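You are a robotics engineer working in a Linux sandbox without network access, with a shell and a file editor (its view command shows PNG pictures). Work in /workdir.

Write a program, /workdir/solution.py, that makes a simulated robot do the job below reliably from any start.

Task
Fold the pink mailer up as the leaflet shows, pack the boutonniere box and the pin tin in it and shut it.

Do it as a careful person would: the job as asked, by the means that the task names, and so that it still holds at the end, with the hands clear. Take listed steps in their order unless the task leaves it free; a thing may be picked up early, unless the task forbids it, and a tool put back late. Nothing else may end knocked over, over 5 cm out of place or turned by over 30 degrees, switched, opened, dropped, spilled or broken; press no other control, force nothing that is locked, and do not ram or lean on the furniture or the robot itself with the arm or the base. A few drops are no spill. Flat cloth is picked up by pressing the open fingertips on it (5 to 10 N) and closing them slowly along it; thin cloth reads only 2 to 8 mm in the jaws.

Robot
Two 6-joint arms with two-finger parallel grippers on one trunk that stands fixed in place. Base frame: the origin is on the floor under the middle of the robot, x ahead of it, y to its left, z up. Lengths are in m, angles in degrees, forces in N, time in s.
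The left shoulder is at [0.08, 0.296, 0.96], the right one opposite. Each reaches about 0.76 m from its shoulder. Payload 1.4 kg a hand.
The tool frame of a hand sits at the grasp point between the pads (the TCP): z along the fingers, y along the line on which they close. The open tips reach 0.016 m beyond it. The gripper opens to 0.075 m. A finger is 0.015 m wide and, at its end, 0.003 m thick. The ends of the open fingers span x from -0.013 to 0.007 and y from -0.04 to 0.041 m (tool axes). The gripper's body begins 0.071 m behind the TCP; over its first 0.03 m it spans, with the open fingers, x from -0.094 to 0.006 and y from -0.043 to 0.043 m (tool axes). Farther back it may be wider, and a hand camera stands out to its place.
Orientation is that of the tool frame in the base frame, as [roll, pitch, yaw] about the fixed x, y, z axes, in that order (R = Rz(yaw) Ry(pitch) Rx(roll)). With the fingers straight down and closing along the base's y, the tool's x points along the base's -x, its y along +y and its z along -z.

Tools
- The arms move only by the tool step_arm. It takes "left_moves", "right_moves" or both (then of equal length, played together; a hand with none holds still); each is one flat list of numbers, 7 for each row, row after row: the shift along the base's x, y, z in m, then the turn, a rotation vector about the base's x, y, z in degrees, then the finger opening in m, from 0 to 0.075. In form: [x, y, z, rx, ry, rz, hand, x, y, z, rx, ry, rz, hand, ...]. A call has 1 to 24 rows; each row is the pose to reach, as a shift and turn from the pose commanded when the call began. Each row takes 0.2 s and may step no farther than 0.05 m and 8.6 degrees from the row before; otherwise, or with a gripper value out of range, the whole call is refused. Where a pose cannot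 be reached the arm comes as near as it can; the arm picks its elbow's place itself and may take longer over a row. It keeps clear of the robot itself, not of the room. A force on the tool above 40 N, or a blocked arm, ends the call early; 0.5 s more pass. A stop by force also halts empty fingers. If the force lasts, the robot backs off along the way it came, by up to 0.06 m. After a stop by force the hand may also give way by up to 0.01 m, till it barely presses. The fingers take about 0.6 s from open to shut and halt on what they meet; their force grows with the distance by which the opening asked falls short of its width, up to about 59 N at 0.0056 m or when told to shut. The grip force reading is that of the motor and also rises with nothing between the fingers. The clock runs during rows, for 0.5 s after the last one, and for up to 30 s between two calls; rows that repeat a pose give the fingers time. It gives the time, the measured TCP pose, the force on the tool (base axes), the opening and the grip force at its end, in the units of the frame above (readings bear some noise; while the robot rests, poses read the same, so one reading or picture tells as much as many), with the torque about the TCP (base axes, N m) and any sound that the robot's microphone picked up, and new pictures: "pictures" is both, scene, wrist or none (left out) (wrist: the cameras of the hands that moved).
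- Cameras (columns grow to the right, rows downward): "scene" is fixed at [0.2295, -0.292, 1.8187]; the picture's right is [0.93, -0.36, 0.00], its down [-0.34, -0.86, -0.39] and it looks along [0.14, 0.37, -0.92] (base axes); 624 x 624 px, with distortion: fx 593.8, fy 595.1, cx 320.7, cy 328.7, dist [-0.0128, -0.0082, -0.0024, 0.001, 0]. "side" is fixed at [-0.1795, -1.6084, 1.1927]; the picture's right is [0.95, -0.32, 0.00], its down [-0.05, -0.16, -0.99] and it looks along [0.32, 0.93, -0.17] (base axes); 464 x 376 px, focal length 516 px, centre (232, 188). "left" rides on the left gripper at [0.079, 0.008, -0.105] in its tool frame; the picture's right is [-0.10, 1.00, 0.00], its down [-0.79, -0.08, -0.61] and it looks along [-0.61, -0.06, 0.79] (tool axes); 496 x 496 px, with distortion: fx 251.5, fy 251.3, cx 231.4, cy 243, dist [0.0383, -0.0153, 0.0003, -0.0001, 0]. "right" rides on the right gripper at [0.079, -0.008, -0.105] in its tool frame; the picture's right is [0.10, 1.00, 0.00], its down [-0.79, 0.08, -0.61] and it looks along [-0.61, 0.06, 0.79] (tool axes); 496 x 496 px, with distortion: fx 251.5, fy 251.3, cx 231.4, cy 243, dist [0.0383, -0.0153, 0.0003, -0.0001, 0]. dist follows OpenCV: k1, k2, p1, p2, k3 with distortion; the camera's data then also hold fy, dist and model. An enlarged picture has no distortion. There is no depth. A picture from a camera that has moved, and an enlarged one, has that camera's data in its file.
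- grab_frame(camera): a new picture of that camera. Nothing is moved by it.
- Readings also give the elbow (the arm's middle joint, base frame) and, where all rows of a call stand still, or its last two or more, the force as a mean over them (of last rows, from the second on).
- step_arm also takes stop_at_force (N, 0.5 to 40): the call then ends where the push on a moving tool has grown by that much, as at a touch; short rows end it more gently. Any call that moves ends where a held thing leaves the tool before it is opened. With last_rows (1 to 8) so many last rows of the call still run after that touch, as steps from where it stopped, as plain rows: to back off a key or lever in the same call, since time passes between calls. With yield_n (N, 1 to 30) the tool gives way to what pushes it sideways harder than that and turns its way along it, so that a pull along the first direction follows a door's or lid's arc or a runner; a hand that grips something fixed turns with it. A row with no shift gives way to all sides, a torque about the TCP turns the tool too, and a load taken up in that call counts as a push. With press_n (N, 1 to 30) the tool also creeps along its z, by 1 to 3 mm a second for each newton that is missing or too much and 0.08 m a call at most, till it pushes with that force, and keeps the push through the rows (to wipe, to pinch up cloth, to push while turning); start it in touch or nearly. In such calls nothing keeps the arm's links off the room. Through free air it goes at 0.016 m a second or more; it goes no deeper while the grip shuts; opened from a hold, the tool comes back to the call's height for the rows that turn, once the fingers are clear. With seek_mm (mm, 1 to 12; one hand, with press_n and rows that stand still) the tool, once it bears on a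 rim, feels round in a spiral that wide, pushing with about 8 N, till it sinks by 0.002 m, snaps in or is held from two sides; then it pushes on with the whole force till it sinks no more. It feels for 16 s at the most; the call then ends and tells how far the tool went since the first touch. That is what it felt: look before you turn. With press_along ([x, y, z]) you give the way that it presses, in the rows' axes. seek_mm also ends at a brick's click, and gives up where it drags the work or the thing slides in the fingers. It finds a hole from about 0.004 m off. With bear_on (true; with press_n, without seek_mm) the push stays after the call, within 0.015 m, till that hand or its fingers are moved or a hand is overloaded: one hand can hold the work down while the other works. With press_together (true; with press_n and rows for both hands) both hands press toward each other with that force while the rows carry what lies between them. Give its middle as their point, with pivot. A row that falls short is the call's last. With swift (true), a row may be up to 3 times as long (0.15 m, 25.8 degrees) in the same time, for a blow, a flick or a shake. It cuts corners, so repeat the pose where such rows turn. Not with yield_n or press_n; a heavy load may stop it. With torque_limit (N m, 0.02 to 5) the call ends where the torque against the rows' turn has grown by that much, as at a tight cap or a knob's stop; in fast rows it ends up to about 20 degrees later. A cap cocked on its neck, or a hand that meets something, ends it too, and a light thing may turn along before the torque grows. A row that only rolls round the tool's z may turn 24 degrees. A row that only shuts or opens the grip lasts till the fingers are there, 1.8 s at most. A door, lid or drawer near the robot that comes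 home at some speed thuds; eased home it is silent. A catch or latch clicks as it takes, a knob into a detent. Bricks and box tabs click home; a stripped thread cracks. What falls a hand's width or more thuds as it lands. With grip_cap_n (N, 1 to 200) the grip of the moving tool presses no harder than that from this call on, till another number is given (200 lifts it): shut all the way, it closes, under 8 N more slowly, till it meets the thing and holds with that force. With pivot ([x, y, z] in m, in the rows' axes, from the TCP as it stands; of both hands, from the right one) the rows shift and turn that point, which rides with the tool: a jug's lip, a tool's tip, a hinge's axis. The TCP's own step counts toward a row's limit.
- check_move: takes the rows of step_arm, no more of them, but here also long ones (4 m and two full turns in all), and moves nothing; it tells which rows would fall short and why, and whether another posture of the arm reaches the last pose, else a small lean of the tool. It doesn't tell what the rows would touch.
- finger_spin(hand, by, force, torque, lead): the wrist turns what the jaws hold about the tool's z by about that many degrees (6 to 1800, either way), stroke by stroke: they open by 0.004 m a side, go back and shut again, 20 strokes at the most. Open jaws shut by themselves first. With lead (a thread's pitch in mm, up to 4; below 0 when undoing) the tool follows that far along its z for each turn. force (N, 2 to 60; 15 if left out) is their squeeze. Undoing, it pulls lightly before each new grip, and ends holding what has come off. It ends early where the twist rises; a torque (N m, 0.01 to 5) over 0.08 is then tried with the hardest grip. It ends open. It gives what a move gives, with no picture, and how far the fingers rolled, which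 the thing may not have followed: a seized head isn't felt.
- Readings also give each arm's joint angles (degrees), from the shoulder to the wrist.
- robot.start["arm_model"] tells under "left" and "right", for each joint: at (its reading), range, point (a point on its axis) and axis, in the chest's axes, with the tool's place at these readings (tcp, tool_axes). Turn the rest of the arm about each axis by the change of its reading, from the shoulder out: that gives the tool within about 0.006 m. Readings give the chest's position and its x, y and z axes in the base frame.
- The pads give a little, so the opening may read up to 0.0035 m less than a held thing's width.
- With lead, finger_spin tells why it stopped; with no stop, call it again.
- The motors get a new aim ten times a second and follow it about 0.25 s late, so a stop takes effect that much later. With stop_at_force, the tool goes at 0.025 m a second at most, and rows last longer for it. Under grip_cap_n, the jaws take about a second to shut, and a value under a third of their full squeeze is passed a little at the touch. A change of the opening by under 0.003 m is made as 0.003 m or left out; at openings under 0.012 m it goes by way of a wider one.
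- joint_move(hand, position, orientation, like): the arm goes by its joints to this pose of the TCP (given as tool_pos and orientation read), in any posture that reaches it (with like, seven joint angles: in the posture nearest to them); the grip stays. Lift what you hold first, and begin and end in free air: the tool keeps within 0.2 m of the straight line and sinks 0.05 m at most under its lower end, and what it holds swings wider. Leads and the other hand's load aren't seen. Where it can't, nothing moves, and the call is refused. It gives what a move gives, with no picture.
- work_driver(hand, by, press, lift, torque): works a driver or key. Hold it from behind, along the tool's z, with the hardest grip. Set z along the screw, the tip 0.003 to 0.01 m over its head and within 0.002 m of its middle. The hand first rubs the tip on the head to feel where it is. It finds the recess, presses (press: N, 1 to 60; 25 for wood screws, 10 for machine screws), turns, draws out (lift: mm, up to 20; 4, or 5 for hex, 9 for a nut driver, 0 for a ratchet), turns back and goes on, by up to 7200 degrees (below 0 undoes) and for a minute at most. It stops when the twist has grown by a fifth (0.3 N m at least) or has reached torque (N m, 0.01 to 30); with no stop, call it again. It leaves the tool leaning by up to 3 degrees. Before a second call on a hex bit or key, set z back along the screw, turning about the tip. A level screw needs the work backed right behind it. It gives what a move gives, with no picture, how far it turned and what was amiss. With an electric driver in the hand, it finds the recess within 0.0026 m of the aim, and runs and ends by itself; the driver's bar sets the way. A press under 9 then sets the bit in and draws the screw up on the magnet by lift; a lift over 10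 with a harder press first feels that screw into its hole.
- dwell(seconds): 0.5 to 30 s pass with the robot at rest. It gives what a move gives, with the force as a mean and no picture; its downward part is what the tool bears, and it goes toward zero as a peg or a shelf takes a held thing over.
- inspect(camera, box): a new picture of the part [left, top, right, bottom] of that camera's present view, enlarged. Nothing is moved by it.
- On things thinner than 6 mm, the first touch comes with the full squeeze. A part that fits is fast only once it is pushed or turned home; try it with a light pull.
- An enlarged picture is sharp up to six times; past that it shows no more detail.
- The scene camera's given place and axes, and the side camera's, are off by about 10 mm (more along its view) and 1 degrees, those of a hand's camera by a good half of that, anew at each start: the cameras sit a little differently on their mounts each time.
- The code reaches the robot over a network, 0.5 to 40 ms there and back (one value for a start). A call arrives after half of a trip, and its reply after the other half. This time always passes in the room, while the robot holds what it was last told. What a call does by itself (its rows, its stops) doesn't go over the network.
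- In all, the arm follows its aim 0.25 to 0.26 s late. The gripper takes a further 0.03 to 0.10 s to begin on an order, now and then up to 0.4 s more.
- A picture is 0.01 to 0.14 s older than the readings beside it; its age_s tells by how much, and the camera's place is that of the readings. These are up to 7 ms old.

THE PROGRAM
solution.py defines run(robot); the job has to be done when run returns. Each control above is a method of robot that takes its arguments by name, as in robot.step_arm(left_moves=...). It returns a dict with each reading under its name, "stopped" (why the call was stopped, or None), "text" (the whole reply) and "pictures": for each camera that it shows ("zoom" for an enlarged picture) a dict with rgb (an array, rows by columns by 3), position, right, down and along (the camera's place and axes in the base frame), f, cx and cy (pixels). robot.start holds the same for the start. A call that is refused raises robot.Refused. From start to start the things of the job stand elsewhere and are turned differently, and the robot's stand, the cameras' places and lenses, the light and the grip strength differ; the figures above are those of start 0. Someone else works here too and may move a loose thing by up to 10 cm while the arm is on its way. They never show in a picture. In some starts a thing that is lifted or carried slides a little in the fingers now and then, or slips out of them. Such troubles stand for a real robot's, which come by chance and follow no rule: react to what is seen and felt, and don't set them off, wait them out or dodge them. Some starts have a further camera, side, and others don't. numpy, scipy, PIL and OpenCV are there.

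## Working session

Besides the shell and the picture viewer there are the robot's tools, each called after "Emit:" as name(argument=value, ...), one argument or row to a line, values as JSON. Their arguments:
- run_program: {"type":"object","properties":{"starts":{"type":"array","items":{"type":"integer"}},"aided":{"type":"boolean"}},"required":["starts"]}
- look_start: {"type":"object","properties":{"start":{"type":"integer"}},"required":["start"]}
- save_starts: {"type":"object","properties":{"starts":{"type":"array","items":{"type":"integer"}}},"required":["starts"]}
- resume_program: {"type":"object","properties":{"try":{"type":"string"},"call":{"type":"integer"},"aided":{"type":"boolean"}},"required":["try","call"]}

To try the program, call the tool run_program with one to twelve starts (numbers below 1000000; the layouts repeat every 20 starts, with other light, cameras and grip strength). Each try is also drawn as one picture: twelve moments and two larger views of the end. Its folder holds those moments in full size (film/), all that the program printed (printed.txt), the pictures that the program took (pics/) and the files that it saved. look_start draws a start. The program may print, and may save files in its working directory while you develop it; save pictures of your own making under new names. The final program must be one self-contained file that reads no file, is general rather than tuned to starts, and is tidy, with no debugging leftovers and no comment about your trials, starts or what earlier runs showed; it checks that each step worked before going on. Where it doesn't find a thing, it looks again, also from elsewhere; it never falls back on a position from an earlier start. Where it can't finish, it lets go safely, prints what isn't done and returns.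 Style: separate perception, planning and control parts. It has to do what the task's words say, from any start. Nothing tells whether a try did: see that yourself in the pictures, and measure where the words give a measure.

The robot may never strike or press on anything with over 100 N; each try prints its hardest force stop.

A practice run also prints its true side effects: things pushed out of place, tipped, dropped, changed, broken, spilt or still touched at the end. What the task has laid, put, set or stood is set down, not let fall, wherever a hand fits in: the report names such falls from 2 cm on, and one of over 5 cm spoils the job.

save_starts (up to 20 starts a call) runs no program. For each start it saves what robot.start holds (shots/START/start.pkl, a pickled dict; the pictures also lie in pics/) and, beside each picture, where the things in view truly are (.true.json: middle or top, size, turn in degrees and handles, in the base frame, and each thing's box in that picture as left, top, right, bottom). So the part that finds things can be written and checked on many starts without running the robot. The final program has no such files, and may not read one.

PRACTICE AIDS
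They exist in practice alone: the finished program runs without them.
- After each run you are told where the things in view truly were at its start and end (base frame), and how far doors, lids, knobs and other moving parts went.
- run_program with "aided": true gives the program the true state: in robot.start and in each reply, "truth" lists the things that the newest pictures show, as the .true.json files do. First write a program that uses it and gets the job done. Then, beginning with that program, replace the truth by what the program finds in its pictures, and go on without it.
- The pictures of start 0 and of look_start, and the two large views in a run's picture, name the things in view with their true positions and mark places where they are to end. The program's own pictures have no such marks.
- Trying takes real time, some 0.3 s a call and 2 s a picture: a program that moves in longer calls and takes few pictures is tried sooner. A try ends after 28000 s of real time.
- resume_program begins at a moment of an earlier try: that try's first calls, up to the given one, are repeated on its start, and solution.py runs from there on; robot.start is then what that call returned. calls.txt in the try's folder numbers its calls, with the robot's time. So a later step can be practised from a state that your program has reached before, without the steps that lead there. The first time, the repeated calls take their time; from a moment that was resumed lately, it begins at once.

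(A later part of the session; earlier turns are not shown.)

```bash
cd /workdir; cat ops.py
```

```text
from h2 import *
def ratchet(s,key,h,inner,u,R0,span,ups=(24,32,36),cap=12,F=18,a0=-2.5,dz=0.06):
    u=np.array([*u,0.]); ax=np.cross(u,[0,0,1]); f=-np.sign(R0[:,1]@u); O=lambda a: rv(ax*a)@R0
    s.hover(h,(*inner,22),O(a0),.075,f); z=s.touch(h,(*inner,3+6*abs(R0[2,0])),O(a0),.075,f)
    T=lambda a,w,wc,k=1: (*s.P(h,(*inner,z-.5),O(a),w,f,(0,0,-F*k))[:2],wc)
    def show(a):
        s.track(); print(f"{a}:{s.A.get(key,-9):.0f} w{s.last[h+'_width']*1000:.1f} g{s.last[h+'_grip_force']:.0f} F{s.F(h)[2]:.0f} {s.tip(h,f).round()}",end=' | ')
    print(key,end=' ')
    for up in ups:
        s.mv(h,[T(a0,.075,.075,.5),T(a0,.075,.075)]); c0=s.c.copy()
        s.mv(h,[T(a0,span,span-.008)]+HOLD*4,grip_cap_n=cap); w=s.last[h+'_width']; s.track(); 
        s.mv(h,[T(a,w-a*4e-5,span-.012) for a in np.linspace(a0,up,6)[1:]],ang=8.5,pictures='wrist'); show('up')
        s.mv(h,[T(up,.07,.075)]+HOLD,grip_cap_n=200); s.mv(h,[T(a,.075,.075) for a in np.linspace(up,a0+3,5)[1:]],ang=8.5,pictures='wrist'); show('dn'); print()
    s.mv(h,[s.P(h,(*inner,z+2),O(3),.075,f)],step=0.004); s.mv(h,[s.P(h,(*inner,z+60),O(3),.075,f)],step=0.015); s.sync(h)
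def servo(s,h,pts,RR,w=0,f=0,lim=15,**k):
    """go through pts, then take out the lag"""
    off=getattr(s,'off',np.zeros(3))
    s.mv(h,[s.P(h,np.array(p)+off,RR,w,f) for p in pts],**k); s.track()
    e=np.array(pts[-1])-s.tip(h,f); off=off+0.7*e; s.off=off*min(1,lim/np.linalg.norm(off))
def guard(s):
    c,RM=s.c,s.RM; s.track()
    if np.linalg.norm(c-s.c)>0.015: s.st('MOVED'); raise SystemExit
def lift(s,h,z=150):
    p,R0=s.pose(h); s.cmd[h][0],s.cmd[h][1]=p,R0; s.mv(h,[(p+[0,0,.02],None,None),(np.r_[p[:2],max(p[2]+.02,.73+z/1000)],None,None)],step=0.02)
def slide(s,h,goal,head,RR,xy=(0,0),F=12):
    s.look(); s.hover(h,(*xy,25),RR,0.075); z=s.touch(h,(*xy,3+6*abs(RR[2,0])),RR,0.075)
    T=lambda k,dz=0: s.P(h,(*xy,z-.5+dz),RR,.075,0,(0,0,-F*k))
    s.mv(h,[T(.5),T(1)])
    c0,R0=s.c.copy(),s.RM.copy(); d=logR(Rz(head)@R0.T); n=int(max(np.linalg.norm(np.r_[goal,.73]-c0)/0.012,abs(d[2])/3))+1; way=[]
    for k in range(1,n+1):
        s.c=c0+(np.r_[goal,.73]-c0)*k/n; s.RM=rv(d*k/n)@R0; way.append(T(1))
    s.mv(h,way+HOLD,pictures='wrist'); s.st('slid',h)
    s.mv(h,[T(k) for k in np.linspace(1,0,12)]+[T(0,dz) for dz in (.5,1,1.5,2,2.5,3,4,6,10,20,40)],pictures='wrist'); s.st('unloaded',h); s.look()
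def park(s,h,y=.25,x=.36): 
    lift(s,h,170); s.mv(h,[(np.array([x,y*SG[h],.95]),OB(h),None)]); s.sync(h)
def slide(s,h,goal,head,RR,xy=(0,0),F=4,w=.075):
    s.look(); s.hover(h,(*xy,25),RR,w); z=s.touch(h,(*xy,3+6*abs(RR[2,0])),RR,w)
    T=lambda dz=0: s.P(h,(*xy,z+dz),RR,w)
    s.sync(h); c0,R0=s.c.copy(),s.RM.copy(); d=logR(Rz(head)@R0.T); n=min(20,int(max(np.linalg.norm(np.r_[goal,.73]-c0)/0.008,abs(d[2])/2))+1); way=[]
    for k in range(1,n+1):
        s.c=c0+(np.r_[goal,.73]-c0)*k/n; s.RM=rv(d*k/n)@R0; way.append(T())
    r=s.mv(h,way+HOLD*2,pictures='wrist',press_n=F); s.st('slid',h); print(s.cmd[h][0]-s.pose(h)[0])
    s.mv(h,[(s.cmd[h][0]+[0,0,dz/1000],None,None) for dz in (.5,1,1.5,2,2.5,3,3.5,4,5,6,8,10,20,40)],pictures='wrist'); s.st('unloaded',h); s.sync(h); s.look()
def things(s):
    for k,v in truth(s.last).items():
        if k in ('boutonniere box','pin tin'): s.T[k]=v
def movebox(s,h,to,yaw):
    s.look(); things(s); B=s.T['boutonniere box']; loc=lambda p: s.RM.T@(np.r_[p[:2],.73]-s.c)*1000
    p=loc(B['centre']); O=lambda y: s.RM.T@Ry(-15)@Rz((y+90)%180-90)@DOWN
    s.hover(h,p+[0,0,45],O(B['yaw']),.075); s.mv(h,[s.P(h,p+[0,0,8],O(B['yaw']),.075)],step=.01); s.mv(h,[(None,None,0.03)]+HOLD*4,grip_cap_n=15)
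    q=loc(np.array(to)); s.mv(h,[s.P(h,p+[0,0,50],O(B['yaw']),.03),s.P(h,q+[0,0,50],O(yaw),.03)],step=.02); s.mv(h,[s.P(h,q+[0,0,8.5],O(yaw),.03)],step=.01)
    s.mv(h,[(None,None,.075)]+HOLD*2,grip_cap_n=200); lift(s,h)
def prise2(s,key,h,inner,u,R0,span,up=36,cap=10,F=20,a0=-2.5,t=4):
    u=np.array([*u,0.]); ax=np.cross(u,[0,0,1]); f=-np.sign(R0[:,1]@u); O=lambda a: rv(ax*a)@R0
    s.hover(h,(*inner,35),O(a0),.075,f); z=s.touch(h,(*inner,3+6*abs(R0[2,0])),O(a0),.075,f)
    T=lambda a,w,wc,k=1: (*s.P(h,(*inner,z-.5),O(a),w,f,(0,0,-F*k))[:2],wc)
    s.mv(h,[T(a0,.075,.075,.5),T(a0,.075,.075)])
    s.mv(h,[T(a0,span,span-.008)]+HOLD*4,grip_cap_n=cap); w=s.last[h+'_width']
    s.mv(h,[T(a,w-a*4e-5,span-.014) for a in np.linspace(a0,up,7)[1:]],ang=8.5,pictures='wrist'); s.st(key+' up',h,f); s.last=s.r.dwell(seconds=t)
    s.mv(h,[T(up,.07,.075)]+HOLD+[T(a,.075,.075,k) for a,k in ((up-7,.6),(up-14,.3),(up-20,0))],grip_cap_n=200)
    s.mv(h,[s.P(h,(*inner,z+4),O(up-20),.075,f)],step=0.004); s.mv(h,[s.P(h,(*inner,z+60),O(up-20),.075,f)],step=0.015,pictures='wrist'); s.sync(h); s.track(); s.st('dn')
def gripF(s,h,y,top=118,t0=28,out=0):
    a0=s.A['F']; O=lambda t: OS(h,out,t); RR=O(t0); f=int(-np.sign(RR[0,1])); ax=RR[:,2]; w=.03
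    e=(place({'F':a0},'F',[-121,y,0])[2]-9)/-ax[2]
    arc=lambda a: place({'F':a},'F',[-121,y,0])+ax*e
    p=arc(a0)+[1,0,0]; T=lambda p,w: s.P(h,p,RR,w,f)
    s.hover(h,p+[-15,0,20],RR,w,f); s.mv(h,[T(p+[-15,0,0],w),T(p,w)],step=0.005,pictures='wrist'); s.st('under',h,f)
    way=[T(arc(a)+[0,0,4],max(0.003,(e*np.tan(np.radians(90-t0-a))+4)/1000)) for a in np.linspace(a0+6,90-t0,7)]
    s.mv(h,way+[(None,None,0)]+HOLD*3,grip_cap_n=8,pictures='wrist'); s.st('closed',h)
    G=lambda a,d: s.P(h,place({'F':a},'F',[-121+d,y,1.5]),O(90-a),0)
    s.G=G; return e
def follow(s,h,fn,vals,key=None,lim=32,gain=.85,every=2,off=None,**k):
    """fn(v)->(tip,RR,w,f); steps through vals taking out the lag"""
    off=np.zeros(3) if off is None else off
    for i,v in enumerate(vals):
        p,RR,w,f,*FF=fn(v); p=np.array(p,float); show=i%every==every-1 or i==len(vals)-1
        s.mv(h,[s.P(h,p+off,RR,w,f,*FF)],step=.008,ang=5,pictures='wrist' if show else None,**k); e=p-s.tip(h,f)
        off=off+gain*e; off*=min(1,lim/np.linalg.norm(off))
        if show:
            c,RM=s.c,s.RM; s.track(); d=(s.c-c)*1000; y=logR(s.RM@RM.T)[2]; s.c,s.RM=c,RM
            print(f"{v:.0f}:",*[f'{q}={s.A.get(q,0):.0f}' for q in (key or [])],'e',e.round().astype(int),'off',off.round().astype(int),*([f'mv{d[:2].round()} {y:.0f}'] if max(np.abs(d).max(),abs(y))>1.5 else []))
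            if np.linalg.norm(d)>15: print('MOVED'); s.save(); raise SystemExit
    return off
def foldF(s,h,y,top=150,t=10):
    RR=OS(h,28,28); f=int(-np.sign(RR[0,1])); ax=RR[:,2]; a0=s.A['F']
    e=(place({'F':a0},'F',[-121,y,0])[2]-10)/-ax[2]; r=64.6-e*np.cos(np.radians(28))
    def fn(a):
        w=np.interp(a,[30,70],[.036,.022])
        if a<62: return place({'F':a},'F',[-121,y,0])+ax*e,RR,w,f
        return place({'F':a},'F',[-56.4-r,y+ax[1]*e,0]),RR,w,f
    p=fn(a0)[0]; s.hover(h,p+[-15,0,20],RR,.036,f); s.mv(h,[s.P(h,p+[-15,0,0],RR,.036,f),s.P(h,p+[-2,0,0],RR,.036,f)],step=.005)
    off=follow(s,h,fn,[a0]+list(np.arange(a0+5,60,6))+list(np.linspace(65,top,10)),['F','lFE'],every=4)
    s.last=s.r.dwell(seconds=t); s.mv(h,HOLD,pictures='wrist'); s.st('held',h,f)
    s.mv(h,[s.P(h,fn(a)[0]+off*(a-70)/(top-70),*fn(a)[1:]) for a in np.arange(top-10,65,-10)]+[s.P(h,fn(65)[0]+[-20,0,40],RR,.022,f)],step=.01,pictures='wrist'); s.st('rest'); s.sync(h)

def ORI(h,yaw,out,spin): return Rz(yaw*SG[h])@Rx(-out*SG[h])@Rz(-spin*SG[h])@DOWN
EARP={'F':([-22,10,60,120,160],[(38,38,-35),(28,40,-35),(18,40,-42),(14,42,-42),(4,42,-42)]),'B':([-15,30,90,120,160],[(-12,48,35),(-8,50,25),(8,60,0),(20,63,0),(33,66,0)])}
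def foldE(s,h,wall,top=157,t=10,z=20,r=44):
    k=h[0]+wall+'E'; sx=-1 if wall=='F' else 1; a0=s.A.get(k,0); A=dict(s.A); xs,gs=EARP[wall]
    def fn(a):
        A[k]=a; A[wall]=np.interp(a,[0,40,90,150],[s.A[wall],87,87,80]); RR=ORI(h,*[np.interp(a,xs,g) for g in zip(*gs)]); n=-frames(A)[k][0][:,2]
        return place(A,k,[sx*(56.4+z),SG[h]*(85+r),0])+n*(6*abs(RR[:,0]@n)+2*abs(RR[:,1]@n)),RR,0,0
    p,RR=fn(a0)[:2]; q=p+[sx*14,0,0]; s.hover(h,q+([0,0,30] if wall=='F' else [-10,SG[h]*45,0]),RR,0,zs=130); s.mv(h,[s.P(h,q,RR,0)],step=.01)
    off=follow(s,h,fn,[a0]+list(np.linspace(a0+10,top,13)),[k,wall],every=3)
    s.last=s.r.dwell(seconds=t); s.mv(h,HOLD,pictures='wrist'); s.st('held',h)
    way=[s.P(h,fn(a)[0]+off*max(0,a-100)/(top-100),*fn(a)[1:]) for a in np.arange(top-10,70,-10)]
    p,RR=fn(72)[:2]; s.mv(h,way+[s.P(h,p-RR[:,2]*20+[0,0,60],RR,0)],step=.012); s.sync(h); s.look(); s.st('rest')
def touchF(s,h):
    RR=OS(h,28,28); a0=s.A['F']
    def fn(a):
        A={'F':a}; n=-frames(A)['F'][0][:,2]; return place(A,'F',[-56.4-52,SG[h]*60,0])+n*(6*abs(RR[:,0]@n)+2*abs(RR[:,1]@n))
    p=fn(a0)+[-12,0,0]; s.hover(h,p,RR,0,zs=130)
    s.mv(h,[s.P(h,fn(90)+[10,-SG[h]*4,4],RR,0)],step=.004,pictures='wrist'); s.st('pushF',h); s.last=s.r.dwell(seconds=3)
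    s.mv(h,[s.P(h,p,RR,0)],step=.003); s.mv(h,[s.P(h,p+[0,0,60],RR,0)],step=.02); s.sync(h); s.look(); s.st('upF')
def touchB(s,h):
    RR=OS(h,38,12); f=int(np.sign(RR[0,1])); w=.05; y=SG[h]*50
    fn=lambda B,Ld: place({'B':B,'L':Ld},'K',[290-14,y,0])
    p=fn(s.A['B'],s.A['L'])+[16,0,0]; s.hover(h,p+[0,0,50],RR,w,f,zs=290); s.mv(h,[s.P(h,p,RR,w,f)],step=.01)
    s.mv(h,[s.P(h,fn(b,l),RR,w,f) for b,l in ((s.A['B']+3,0),(88,2),(91,10))],step=.005,pictures='wrist'); s.st('pullB',h,f); s.last=s.r.dwell(seconds=3)
    s.mv(h,[s.P(h,fn(86,0),RR,w,f)],step=.003); s.mv(h,[s.P(h,fn(86,0)+[0,0,45],RR,w,f)],step=.01); s.sync(h); s.look(); s.st('upB')
    s.mv(h,[s.P(h,(-30,SG[h]*200,260),RR,0)])
def wallfn(h,tab,x,r):
    n=h[0]; f=-SG[h]; tab=np.array(tab,float)
    def fn(u):
        O,T,I,out,back,w=[np.interp(u,range(len(tab)),c) for c in tab.T]; A={n+'O':O,n+'T':T,n+'I':I}
        RR=OB(h,back,out); nn=-frames(A)[n+'I'][0][:,2]; g=np.radians(max(0,100-out-O-T-I)); e=62-r
        p=place(A,n+'I',[x,SG[h]*(222.2-e*np.cos(g)),-e*np.sin(g)])
        return p+nn*(6*abs(RR[:,0]@nn)+2*abs(RR[:,1]@nn)),RR,w/1000,f
    return fn
def back(s,h,fn,us,off):
    s.mv(h,[s.P(h,fn(u)[0]+off*k,*fn(u)[1:]) for u,k in zip(us,np.linspace(.9,0,len(us)))],step=.012)
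def wall1(s,h,x=-12):
    n=h[0]; i0=s.A[n+'I']; fn=wallfn(h,[(0,0,i0,50,0,0),(15,4,i0+8,50,0,0),(40,8,i0+13,50,10,0),(65,8,i0+13,50,15,0),(88,8,i0+13,48,20,0)],x,49)
    p,RR=fn(0)[:2]; p[2]=max(p[2],8); q=p+[0,SG[h]*18,0]; s.hover(h,q+[0,0,20],RR,0,zs=130); o=settle(s,h,q+[0,0,3],RR); s.mv(h,[s.P(h,p+o+[0,0,1],RR,0)],step=.005)
    off=follow(s,h,fn,np.arange(.5,4.1,.5),[n+'O',n+'T',n+'I'],every=8); s.last=s.r.dwell(seconds=3)
    back(s,h,fn,[3.5,3,2.5,2,1.6],off); s.mv(h,[s.P(h,fn(1.6)[0]+[0,SG[h]*25,0],*fn(1.6)[1:])],pictures='wrist'); s.sync(h); s.st('w1')
def wall2(s,h,x=-12):
    n=h[0]; O,T,I=[s.A[n+k] for k in 'OTI']; j=I+8
    fn=wallfn(h,[(O-8,T,I,50,15,0),(O,T,I,50,15,0),((O+90)/2,T+5,j,50,15,0),(90,T+10,j,50,15,0),(90,40,j,48,18,0),(90,60,j,42,20,0),(90,80,j,35,22,0),(90,98,j,30,22,0)],x,20)
    p,RR=fn(0)[:2]; s.mv(h,[s.P(h,p+[0,SG[h]*20,0],RR,0)],step=.015); s.sync(h); o=settle(s,h,p,RR)
    off=follow(s,h,fn,np.arange(1,7.1,.5),[n+'O',n+'T',n+'I'],every=3,off=o,lim=24); s.last=s.r.dwell(seconds=5); s.mv(h,HOLD,pictures='wrist'); s.st('w2top')
    fb=wallfn(h,[(90,98,j,30,22,0),(90,75,j,35,22,0),(75,60,j-5,45,18,0),(60,55,I,50,15,0),(45,50,I,50,15,0),(35,45,I,50,15,0)],x,20)
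    s.mv(h,[s.P(h,fn(7)[0]+off*k,*fn(7)[1:]) for k in (.8,.6)],step=.005); back(s,h,fb,np.arange(.5,5.1,.5),off*.6); s.mv(h,[s.P(h,fb(5)[0]+[0,SG[h]*20,20],*fb(5)[1:])],pictures='wrist'); s.sync(h); s.st('w2')
def roll(s,h,x=-12,r=49):
    n=h[0]; O,T,I=[s.A[n+k] for k in 'OTI']
    fn=wallfn(h,rolltab(O,T,I),x,r)
    p,RR=fn(0)[:2]; s.mv(h,[s.P(h,p+[0,SG[h]*15,15],RR,0)],step=.015); s.sync(h); o=settle(s,h,p,RR)
    K=[n+'O',n+'T',n+'I']
    off=follow(s,h,fn,np.arange(1,8.1,.5),K,off=o,every=3,lim=12)
    p,RR,w,f=fn(8); c=np.array([x,SG[h]*84.8,p[2]])
    def pinch(cap):
        s.mv(h,[s.P(h,c,RR,0.002)]+HOLD*6,grip_cap_n=cap,pictures='wrist'); s.st('pinch',h)
    for i in range(3):
        pinch(9)
        if s.last[h+'_width']>.0108: pinch(35); s.mv(h,[s.P(h,c,RR,0.014)]+HOLD*2); pinch(9)
        t=s.tip(h); s.sync(h); ok=False
        for F in (6,12,18,24,30):
            s.mv(h,[s.P(h,t,RR,.002,0,(0,0,-F))],step=.004,pictures='wrist'); s.track(); print(F,s.tip(h).round(),s.F(h).round(),s.last[h+'_grip_force'],s.A[n+'T'],s.A[n+'I'],s.last.get('heard'))
            if ok: break
            ok='click' in s.last['text']
        s.mv(h,[s.P(h,t,RR,.002)],step=.005); s.mv(h,[s.P(h,c,RR,.016)]+HOLD*2)
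        if ok: break
    s.mv(h,[s.P(h,c,RR,.026)]+HOLD,grip_cap_n=200); s.sync(h); settle(s,h,c,RR,.026); s.mv(h,[s.P(h,c+[0,0,70],RR,.026)],step=.015); s.sync(h); s.look(); s.st('rolled')
def holdin(s,h):
    RR=OB(h,29,10); xy=(-7,42*SG[h]); s.hover(h,np.array([*xy,3])-RR[:,2]*100,RR,0,zs=130); s.mv(h,[s.P(h,np.array([*xy,3])-RR[:,2]*15,RR,0)],step=.012)
    z=s.touch(h,(*xy,6),RR,0); s.mv(h,[s.P(h,(*xy,z-.5),RR,0,0,(0,0,-22*k)) for k in (.4,.7,1)],pictures='wrist'); s.st('hold',h); s.track(); s.held=(h,xy,RR,0)
def letgo(s,h,RR,d=100):
    t=s.tip(h); s.mv(h,[s.P(h,t+[0,0,1],RR,0)],step=0.004); s.mv(h,[s.P(h,t+[0,0,8],RR,0),s.P(h,t+[0,0,8]-RR[:,2]*d,RR,0)],step=.02); s.sync(h)
def unwing(s,h):
    k=h[0]+'W'; RR=OS(h,55,20); A=dict(s.A); w0=A[k]
    def fn(u):
        A[k]=w0+(-25-w0)*u; A['L']=-25*u; n=frames(A)[k][0][:,2]; return place(A,k,[187,SG[h]*122,3])+n*3,RR,0,0
    p=fn(0)[0]+[-15,0,0]; s.hover(h,p-RR[:,2]*30,RR,0,zs=150); s.mv(h,[s.P(h,p,RR,0)])
    follow(s,h,fn,np.linspace(0,1,6),[k,'L','B'],every=3); s.last=s.r.dwell(seconds=5)
    s.mv(h,[s.P(h,fn(u)[0],RR,0) for u in (.8,.6,.4,.2)]+[s.P(h,fn(.2)[0]-RR[:,2]*60,RR,0)],step=.01); s.sync(h); s.look(); s.st('unwing')

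def settle(s,h,p,RR,w=0,f=0,n=3):
    off=np.zeros(3); p=np.array(p,float)
    for i in range(n):
        s.mv(h,[s.P(h,p+off,RR,w,f)],step=.006); e=p-s.tip(h,f)
        if np.abs(e).max()<.7: break
        off+=.9*e
    return off

def pressT(s,h,side,F=25,out=40):
    RR=OB(h,15,out); xy=(0,85.5*side); s.hover(h,np.array([*xy,69])-RR[:,2]*30,RR,0,zs=150); settle(s,h,(*xy,76),RR)
    z=s.touch(h,(*xy,72),RR,0); u=np.array([0,side*-.34*-1,-.94]); s.mv(h,[s.P(h,(*xy,z-.5),RR,0,0,u*F*k) for k in (.4,.7,1)],pictures='wrist'); s.st('pressT',h)

def carry(s,h,goal,head,out=15,y=30):
    s.look(); Rk=frames(s.A)['K'][0]; RR=Rk@Ry(90)@OS(h,out,0); G=lambda d,w,dz=0: s.P(h,place(s.A,'K',[290-d,SG[h]*y,1.5])+[0,0,dz],RR,w)
    s.mv(h,[G(-25,.05)]); s.sync(h); s.mv(h,[G(-25,.05),G(25,.05)],step=.015); s.sync(h); s.mv(h,[G(25,.05)]); s.mv(h,[G(25,0)]+HOLD*4,grip_cap_n=20,pictures='wrist'); s.st('grip',h); s.track()
    s.mv(h,[G(25,0,8)],step=.004); s.c=np.r_[goal,.73]; s.RM=Rz(head); s.mv(h,[G(25,0,8)],step=.01,ang=3); s.mv(h,[G(25,0,0)],step=.003,pictures='wrist'); s.st('down',h)
    s.mv(h,[G(25,.05)]+HOLD,grip_cap_n=200); s.mv(h,[G(-25,.05)],step=.015); s.sync(h); s.look(); s.st('carried')
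def rolltab(O,T,I): return [(O-8,T,I,42,20,75),(O,T,I,42,20,75),((O+90)/2,T+5,I+4,38,22,75),(88,T+10,I+8,32,25,75),(90,78,I+16,26,28,75),(90,84,54,20,30,64),(90,84,72,12,30,44),(90,80,86,7,30,28),(90,76,96,4,30,18)]
def grabF(s,h,F=0,out=35):
    RR=OS(h,out,0); p=np.array([-56.4,SG[h]*30,42]); s.hover(h,p+[0,0,45],RR,.03,zs=150); o=settle(s,h,p,RR,.03)
    s.mv(h,[s.P(h,p+o,RR,0)]+HOLD*4,grip_cap_n=45); s.sync(h); s.G=lambda dz=0,k=0,w=0: s.P(h,p+[0,0,dz],RR,w,0,np.array([0,-.3*SG[h],-.95])*k)
    if F: s.mv(h,[s.G(0,F*k) for k in (.4,.7,1)],step=.006,pictures='wrist'); s.st('grabF',h)
def dropF(s,h):
    s.mv(h,[s.G()],step=.005); s.mv(h,[s.G(0,0,.03)]+HOLD,grip_cap_n=200); s.mv(h,[s.G(60,0,.03)],step=.015); s.sync(h); park(s,h); s.look()
def carryF(s,h,goal,head):
    grabF(s,h); s.mv(h,[s.G(6)],step=.004); s.c=np.r_[goal,.73]; s.RM=Rz(head); s.mv(h,[s.G(6)],step=.01,ang=3); dropF(s,h); s.st('carried')
def pack(s,h,name,to,RR,depth,w0,ht):
    s.look(); things(s); B=s.T.get(name,{'centre':[.489,.353],'yaw':0}); p=s.RM.T@(np.r_[B['centre'][:2],.73]-s.c)*1000; hd=np.degrees(np.arctan2(s.RM[1,0],s.RM[0,0]))
    y=(B['yaw']-hd+80)%180-80 if h==R else -10; R1=Rz(y)@RR; z=np.array([0,0,ht-depth])
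    s.hover(h,p+z+[0,0,40],R1,.075); o=settle(s,h,p+z,R1,.075); s.mv(h,[s.P(h,p+z+o,R1,.03)]+HOLD*4,grip_cap_n=15); s.st('got',h)
    q=np.array([*to,3.5])+z; s.mv(h,[s.P(h,p+z+[0,0,95],R1,.03),s.P(h,[-8,SG[h]*235,q[2]+85],RR,.03),s.P(h,q+[-6,0,85],RR,.03)],step=.02); s.sync(h); s.mv(h,[s.P(h,q+[0,0,15],RR,.03)],step=.012); o=settle(s,h,q+[0,0,1],RR,.03); s.st('at',h)
    s.mv(h,[s.P(h,q+o,RR,w0)]+HOLD*2,grip_cap_n=200); s.mv(h,[s.P(h,q+o+[0,0,80],RR,w0)],step=.012); s.sync(h); park(s,h); s.look(); things(s); print(name,s.RM.T@(np.array(s.T[name]['centre'])-s.c)*1000); s.st('packed')
def wingfn(s,h,r=40,z=186):
    k=h[0]+'W'; RR=OS(h,58,-2); f=int(-np.sign(RR[0,1])); A=dict(s.A)
    def fn(a):
        A[k]=a; A['L']=s.A.get('L',0)+np.interp(a,[0,20,60,100,130,160],[0,10,7,0,-2,0]); n=-frames(A)[k][0][:,2]; p=place(A,k,[z,SG[h]*(77.3+r),0])+n*(6*abs(RR[:,0]@n)+2*abs(RR[:,1]@n))
        rear=place(A,'L',[z,0,0])[0]+np.interp(a,[90,125,145],[25,10,0])
        return p,RR,np.clip(rear-p[0],10,75)/1000,f
    return fn
def foldW(s,h,top=157,t=10):
    k=h[0]+'W'; fn=wingfn(s,h); a0=s.A.get(k,0); p,RR,w,f=fn(a0); q=p+[16,0,0]
    s.hover(h,q+[0,SG[h]*45,20],RR,w,f,zs=170); s.mv(h,[s.P(h,q,RR,w,f)],step=.012); o=settle(s,h,p+[4,0,0],RR,w,f)
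    off=follow(s,h,fn,np.linspace(a0+8,top,15),[k,'L'],every=3,off=o,lim=16); s.last=s.r.dwell(seconds=t); s.mv(h,HOLD,pictures='wrist'); s.st('heldW',h,f)
    back(s,h,fn,np.arange(top-10,70,-10),off); p,RR,w,f=fn(72); s.mv(h,[s.P(h,p+[0,SG[h]*50,20],RR,w,f)],step=.012); s.sync(h); park(s,h); s.look(); s.st('restW')
def pressT(s,h,F=30):
    RR=OB(h,5,28); xy=(-5,86*SG[h]); s.hover(h,np.array([*xy,69])-RR[:,2]*30,RR,0,zs=150); settle(s,h,(*xy,76),RR)
    z=s.touch(h,(*xy,71),RR,0); u=np.array([0,-SG[h]*.2,-.98]); s.G=lambda k,dz=0: s.P(h,(*xy,z-.5+dz),RR,0,0,u*F*k); s.mv(h,[s.G(k) for k in (.2,.4,.6,.8,1)],pictures='wrist'); s.st('pressT',h); s.track()
def unT(s,h):
    s.mv(h,[s.G(k) for k in (.8,.6,.4,.2,0)]+[s.G(0,6)],step=.006); s.mv(h,[s.G(0,50)]); s.sync(h); park(s,h); s.look()
def kgrip(h,out=45,y=25,r=34):
    def fn(Ld,K,d=0):
        A=dict(B=90,L=Ld,K=K); RR=Ry(-Ld-K)@OS(h,out,0); return place(A,'K',[231.8+r,SG[h]*y,1.5])-RR[:,2]*d,RR
    return fn
def creaseK(s,h,top=92):
    fn=kgrip(h); L0,K0=s.A.get('L',0),s.A.get('K',0); p,RR=fn(L0,K0,70); s.mv(h,[s.P(h,p+[0,SG[h]*60,0],RR,.05),s.P(h,p,RR,.05)]); s.sync(h); o=settle(s,h,*fn(L0,K0),.05)
    G=lambda Ld,K,w=0,d=0: s.P(h,fn(Ld,K,d)[0]+o,fn(Ld,K)[1],w)
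    s.mv(h,[G(L0,K0)]+HOLD*7,grip_cap_n=30,pictures='wrist'); s.st('gripK',h)
    s.mv(h,[G(-12*k,top*k) for k in np.linspace(0,1,14)[1:]],pictures='wrist'); s.st('topK',h); s.last=s.r.dwell(seconds=10)
    s.mv(h,[G(-12*k,top*(.6+.4*k)) for k in np.linspace(1,0,7)[1:]]); s.mv(h,[G(0,top*.6,.04)]+HOLD,grip_cap_n=200); s.mv(h,[G(0,top*.6,.04,70)],step=.015,pictures='wrist'); s.sync(h); s.look(); s.st('restK')
def lidtab(L0,K0): return np.array([(L0,K0,-8,20,0),(L0+4,K0+10,-8,15,1),(L0+6,75,-8,10,2),(48,87,-8,5,3),(48,98,-8,2,3),(48,108,-20,0,1.5),(52,117,-20,0,0),(62,116,-20,0,0),(71,110,-20,0,0)],float)
def creaseL(s,h,top=72):
    def fn(a):
        A=dict(B=90.5,L=a); RR=OS(h,45,np.interp(a,[0,40],[-14,-4])); n=-frames(A)['L'][0][:,2]
        return place(A,'L',[231.8-16,-5*SG[h],0])+n*(6*abs(RR[:,0]@n)+2*abs(RR[:,1]@n)),RR,0,0,-n*2.5
    a0=s.A['L']; p,RR=fn(a0)[:2]; s.mv(h,[s.P(h,p+[-10,SG[h]*110,65],RR,0),s.P(h,p+[22,SG[h]*50,55],RR,0)]); s.sync(h); s.mv(h,[s.P(h,p+[18,0,0],RR,0)],step=.015)
    off=follow(s,h,fn,np.linspace(a0,top,9),['L','K'],every=4,lim=8,gain=.6); s.last=s.r.dwell(seconds=3)
    s.mv(h,[s.P(h,*fn(a)[:3]) for a in np.arange(top-10,25,-8)]+[s.P(h,fn(30)[0]+[10,0,40],fn(30)[1],0)],step=.012,pictures='wrist'); s.sync(h); s.look(); s.st('restL')
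def lidfn(h,tab,r=34,y=-5):
    def fn(u):
        Ld,K,bk,c,N=[np.interp(u,range(len(tab)),c) for c in tab.T]; A=dict(B=90.5,L=Ld,K=K); n=-frames(A)['K'][0][:,2]
        p=place(A,'K',[231.8+r,y*SG[h],0]); d=place(A,'L',[231.8-40,0,-c])-p; b=max(bk,np.degrees(np.arctan2(d[2],d[0]))); RR=OS(h,45,b); b=np.radians(b)
        w=min(75,d[0]*np.cos(b)+d[2]*np.sin(b)+c*.7)
        return p+4.2*np.array([-np.sin(b),0,np.cos(b)]),RR,w/1000,int(-np.sign(RR[0,1])),-n*N
    return fn
def shut(s,h):
    fn=lidfn(h,lidtab(s.A['L'],s.A['K'])); p,RR,w,f,_=fn(0); q=p+[0,0,20]; s.mv(h,[s.P(h,q+[0,0,35],RR,w,f)]); s.sync(h); s.mv(h,[s.P(h,q,RR,w,f)],step=.015); o=settle(s,h,p+[0,0,4],RR,w,f)
    off=follow(s,h,fn,np.arange(0,8.1,.5),['L','K'],every=2,off=o,lim=10,gain=.6); s.st('tucked',h,f)
    p,RR,w,f,F=fn(8); s.mv(h,[s.P(h,p+off+[-8,0,3],RR,w+.016,f)]+HOLD); s.mv(h,[s.P(h,p+[-15,0,60],RR,w+.016,f)],step=.015,pictures='wrist'); s.sync(h); s.look(); s.st('in')
    if s.A['K']<80: return
    RR=OS(h,35,10); top=lambda a: place(dict(B=90,L=a),'L',[215,0,0])+[0,0,4]; s.mv(h,[s.P(h,top(s.A['L'])+[0,0,15],RR,0)],step=.012); s.sync(h)
    s.mv(h,[s.P(h,top(a),RR,0,0,(0,0,-4)) for a in np.linspace(s.A['L'],90,6)],step=.005,pictures='wrist'); s.st('pressed',h)
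    s.mv(h,[s.P(h,top(90),RR,0,0,(0,0,-7))],step=.005,pictures='wrist'); s.st('pressed',h); s.last=s.r.dwell(seconds=10)
    s.mv(h,[s.P(h,top(90)+[0,0,5],RR,0)],step=.005); s.mv(h,[s.P(h,top(90)+[0,0,70],RR,0)]); s.sync(h); park(s,h); s.look(); s.st('shut')
```

```bash
cd /workdir; cat h2.py; cat model.py
```

```text
from exp import *
from model import *
L,R='left','right'
SG={L:1,R:-1}
def OB(h,back=0,out=0): return Rx(-out*SG[h])@Ry(-back)@DOWN          # camera toward robot, jaws along Y
def OS(h,out=0,back=0): return Ry(-back)@Rx(-out*SG[h])@Rz(-90*SG[h])@DOWN  # camera outboard, jaws along X
HOLD=[(None,None,None)]
class Y(X):
    def __init__(s,robot):
        s.A={}
        try: s.A=pickle.load(open('/workdir/angles.pkl','rb')) if robot.start['t']>0 else {}
        except Exception: pass
        super().__init__(robot)
    def track(s):
        T={short(k).replace('lid','L').replace('pink mailer','base'):v for k,v in truth(s.last).items()}
        for k,v in T.items():
            if 'now' in v and k in PAN: s.A[k]=v['now']
        ks=[k for k in T if k in PAN and all(c in T for c in chain(k))]
        if len(ks)<2: return
        ref=lambda k:{'lW':(176.5,101),'rW':(176.5,-101),'lI':(0,192),'rI':(0,-192)}.get(k,(np.sign(centre(k)[0])*87.7,np.sign(centre(k)[1])*110) if k[-1]=='E' else centre(k)[:2])
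        A=np.array([place(s.A,k,[*ref(k),1.5])[:2] for k in ks])/1000; B=np.array([T[k]['centre'][:2] for k in ks])
        a=A-A.mean(0); b=B-B.mean(0); th=np.arctan2((a[:,0]*b[:,1]-a[:,1]*b[:,0]).sum(),(a*b).sum()); s.RM=Rz(np.degrees(th))
        s.c=np.r_[B.mean(0)-s.RM[:2,:2]@A.mean(0),0.73]
    def look(s):
        r=s.r.grab_frame(camera='scene'); s.last={**s.last,'truth':r['truth']}; s.track()
    def st(s,tag,h=None,f=0):
        c,RM=s.c,s.RM; s.track()
        print(tag,*([s.tip(h,f).round(),s.F(h).round(),round(s.last[h+'_width']*1000,1),s.last[h+'_grip_force']] if h else []),' '.join(f'{k}={v:.0f}' for k,v in s.A.items() if abs(v)>1.6),'|',(s.c[:2]*1000).round(),round(np.degrees(np.arctan2(s.RM[1,0],s.RM[0,0])),1))
        s.c,s.RM=c,RM
    def P(s,h,tip,RR,w,f=0,F=None):
        pc,Rc,w=super().P(h,tip,RR,w,f)
        if F is None: return pc,Rc,w
        q,_=s.K[h].ik(pc,Rc,s.q(h)); p,R0,Ps,As,_=s.K[h].fk(q,True); pt=p+R0@[0,f*w/2,0.016]
        dq=np.degrees(np.cross(As,pt-Ps)@(s.RM@np.array(F,float))/[280,380,280,19,15,10]); p2,R2=s.K[h].fk(q+dq)
        return pc+p2-p,R2@R0.T@Rc,w
    def sync(s,h): s.cmd[h][0],s.cmd[h][1]=s.pose(h)
    def touch(s,h,tip,RR,w,f=0):
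        x,y,z=tip; s.sync(h); s.mv(h,[s.P(h,(x,y,z+4),RR,w,f)],step=0.008); f0=s.F(h)[2]
        for dz in np.arange(2,-10,-1.5):
            s.mv(h,[s.P(h,(x,y,z+dz),RR,w,f)])
            if s.F(h)[2]>f0+4.5: break
        return s.tip(h,f)[2]
    def hold(s,h,xy,RR,F=18,w=0):
        s.hover(h,(*xy,22),RR,w); z=s.touch(h,(*xy,3+6*abs(RR[2,0])),RR,w)
        s.mv(h,[s.P(h,(*xy,z-.5),RR,w,0,(0,0,-F*k)) for k in (.4,.7,1)]); s.st('hold',h); s.track(); s.held=(h,xy,RR,w)
    def unhold(s):
        h,xy,RR,w=s.held; s.track(); t=s.tip(h); s.mv(h,[s.P(h,t+[0,0,1],RR,w)],step=0.004); s.mv(h,[s.P(h,t+[0,0,20],RR,w),s.P(h,t+[0,0,130],RR,w)]); s.sync(h)
    def mv(s,h,way,**k): return s.go(**{h:way},**k)
    def hover(s,h,tip,RR,w,f=0,zs=140):
        p,R0,_=s.cmd[h]; t=s.P(h,tip,RR,w,f); top=max(0.73+zs/1000,0)
        way=[]
        if p[2]<top: way.append((np.r_[p[:2],top],R0,None))
        way.append((np.r_[t[0][:2],max(top,t[0][2])],t[1],w)); way.append(t); s.mv(h,way); s.sync(h); s.mv(h,[t])
    def press(s,h,tip,RR,w,f=0,F=13):
        x,y,z=tip; s.mv(h,[s.P(h,(x,y,z+6),RR,w,f)],step=0.01); f0=s.F(h)[2]
        for dz in (1,-1,-3,-5,-7,-9,-11,-13):
            s.mv(h,[s.P(h,(x,y,z+dz),RR,w,f)],step=0.003)
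            if s.F(h)[2]>F: break
        return z+dz
    def drag(s,h,goal,head):
        s.track(); RR=OS(h,10); s.hover(h,(0,0,25),RR,0.075); z=s.press(h,(0,0,3),RR,0.075,F=9)
        c0,R0=s.c.copy(),s.RM.copy(); d=logR(Rz(head)@R0.T); n=int(max(np.linalg.norm(np.r_[goal,.73]-c0)/0.015,abs(d[2])/4))+1; way=[]
        for k in range(1,n+1):
            s.c=c0+(np.r_[goal,.73]-c0)*k/n; s.RM=rv(d*k/n)@R0; way.append(s.P(h,(0,0,z),RR,0.075))
        s.mv(h,way+HOLD); s.mv(h,[s.P(h,(0,0,40),RR,0.075)],step=0.01); s.track(); s.st('drag')
    def prise(s,h,inner,u,R0,amax=30,cap=10,a0=-1.5,F=11):
        """inner: (x,y) of inner pad; u: outward unit dir"""
        u=np.array([*u,0.]); ax=np.cross(u,[0,0,1]); f=-np.sign(R0[:,1]@u); O=lambda a: rv(ax*a)@R0
        low=lambda a: 6*abs(O(a)[2,0])
        s.hover(h,(*inner,25),O(a0),.075,f); z=s.press(h,(*inner,3+low(0)),O(a0),.075,f,F)
        T=lambda a,w,wc: (*s.P(h,(*inner,z),O(a),w,f)[:2],wc)
        s.mv(h,[T(a0,.071,.055)]+HOLD*5,grip_cap_n=cap); w=s.last[h+'_width']; s.st('close',h,f)
        s.mv(h,[T(a,w-a*4e-5,.045) for a in np.arange(a0+3,amax+1,3.5)]); s.st('rot',h,f)
        s.mv(h,[T(amax,.07,.075)]+HOLD,grip_cap_n=200); s.mv(h,[s.P(h,(*inner,z+50),O(amax*.6),.075,f)],step=0.015); s.st('rel')
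    def save(s): pickle.dump(s.A,open('/workdir/angles.pkl','wb'))
def cloud(w):
    """gripper surface points, mm, tool axes, origin at the tip centre"""
    P=[]
    for d in np.r_[0:30:3,30:106:5]:
        fl=np.interp(d,[0,40,58],[6,46,94]); th=np.interp(d,[0,28,70],[2,7,25])
        for x in np.linspace(-fl,6,max(3,int(fl/8))):
            for s in (1,-1): P+=[(x,s*w/2,-d),(x,s*(w/2+th),-d)]
    for d in (80,92,105): P+=[(x,y,-d) for x in np.linspace(-94,6,8) for y in np.linspace(-41,41,7)]
    for d in range(110,260,15): P+=[(-44+32*np.cos(a),32*np.sin(a),-d) for a in np.arange(0,6.2,.6)]
    P+=[(x,0,-145) for x in range(0,70,10)]+[(x,y,-d) for x in (65,85,105) for y in (-20,0,20) for d in (118,135,152)]
    return np.array(P,float)
def inpoly(poly,p):
    a=np.array(poly); b=np.roll(a,-1,0); x,y=p[:,:1],p[:,1:2]
    return (((a[:,1]>y)!=(b[:,1]>y))&(x<a[:,0]+(y-a[:,1])*(b[:,0]-a[:,0])/(b[:,1]-a[:,1]+1e-12))).sum(1)%2==1
def behind(A,k,uv,RR,w=0,f=0,ks=None,side=-1):
    """tip position at which the gripper just touches panels ks from the underside (side=-1), tip over uv of panel k"""
    Fr=frames(A); C=(cloud(w*1000)-[0,f*w*500,0])@RR.T; tip=place(A,k,[*uv,1.5]); n=Fr[k][0][:,2]*side; best=0
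    for kk in ks or [k]:
        Rk,t=Fr[kk]; loc=(C+tip-t)@Rk; m=inpoly(PAN[kk][3],loc[:,:2])
        if f: m&=(cloud(w*1000)[:,1]*f>0)
        if m.any(): best=max(best,(1.5-side*(loc[m,2]-1.5)).max())
    return tip+n*best
from lib import *
T2=1.5
def mir(poly): return poly+[(x,-y) for x,y in poly[::-1]]
# name: (parent, hinge point (x,y), outward direction, polygon)
PAN={'base':(None,(0,0),(1,0),[(56.4,88.3),(-56.4,88.3),(-56.4,-88.3),(56.4,-88.3)]),
 'F':('base',(-56.4,0),(-1,0),mir([(-56.4,85),(-121,85)])),
 'B':('base',(56.4,0),(1,0),mir([(56.4,85),(121.9,85)])),
 'L':('B',(121.9,0),(1,0),mir([(121.9,77.3),(231.8,77.3)])),
 'K':('L',(231.8,0),(1,0),mir([(231.8,72.4),(270,72.4),(280,69.7),(287.3,62.4),(290,52.4)]))}
EAR=[(59.2,85),(119.2,85),(117.3,112),(103,137),(63.3,137),(59.2,133)]
for n,s in (('l',1),('r',-1)):
    f=lambda poly,a=1:[(a*x,s*y) for x,y in poly]
    PAN[n+'FE']=('F',(0,85*s),(0,s),f(EAR,-1)); PAN[n+'BE']=('B',(0,85*s),(0,s),f(EAR))
    PAN[n+'O']=('base',(0,88.3*s),(0,s),f([(57.7,88.3),(57.7,153.3),(-57.7,153.3),(-57.7,88.3)]))
    PAN[n+'T']=(n+'O',(0,153.3*s),(0,s),f([(53.6,153.3),(53.6,160.3),(-53.6,160.3),(-53.6,153.3)]))
    PAN[n+'I']=(n+'T',(0,160.3*s),(0,s),f([(53.6,160.3),(50.6,222.2),(-50.6,222.2),(-53.6,160.3)]))
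    PAN[n+'W']=('L',(0,77.3*s),(0,s),f([(224.5,77.3),(204.5,132.8),(170.5,132.8),(146.5,115.8),(136.7,105.3),(129.6,94.7),(125.8,84.3),(124.5,77.3)]))
def frames(A):
    F={}
    for k,(par,h,d,_) in PAN.items():
        if par is None: F[k]=(np.eye(3),np.zeros(3)); continue
        h=np.array([*h,T2]); R=rv(np.cross([*d,0],[0,0,1])*A.get(k,0)); Rp,tp=F[par]
        F[k]=(Rp@R,tp+Rp@(h-R@h))
    return F
def place(A,k,p):
    R,t=frames(A)[k]; return np.array(p,float)@R.T+t
def centre(k):
    P=np.array(PAN[k][3]); return np.r_[(P.min(0)+P.max(0))/2,T2]
def chain(k): return [] if k=='base' else chain(PAN[k][0])+[k]
```

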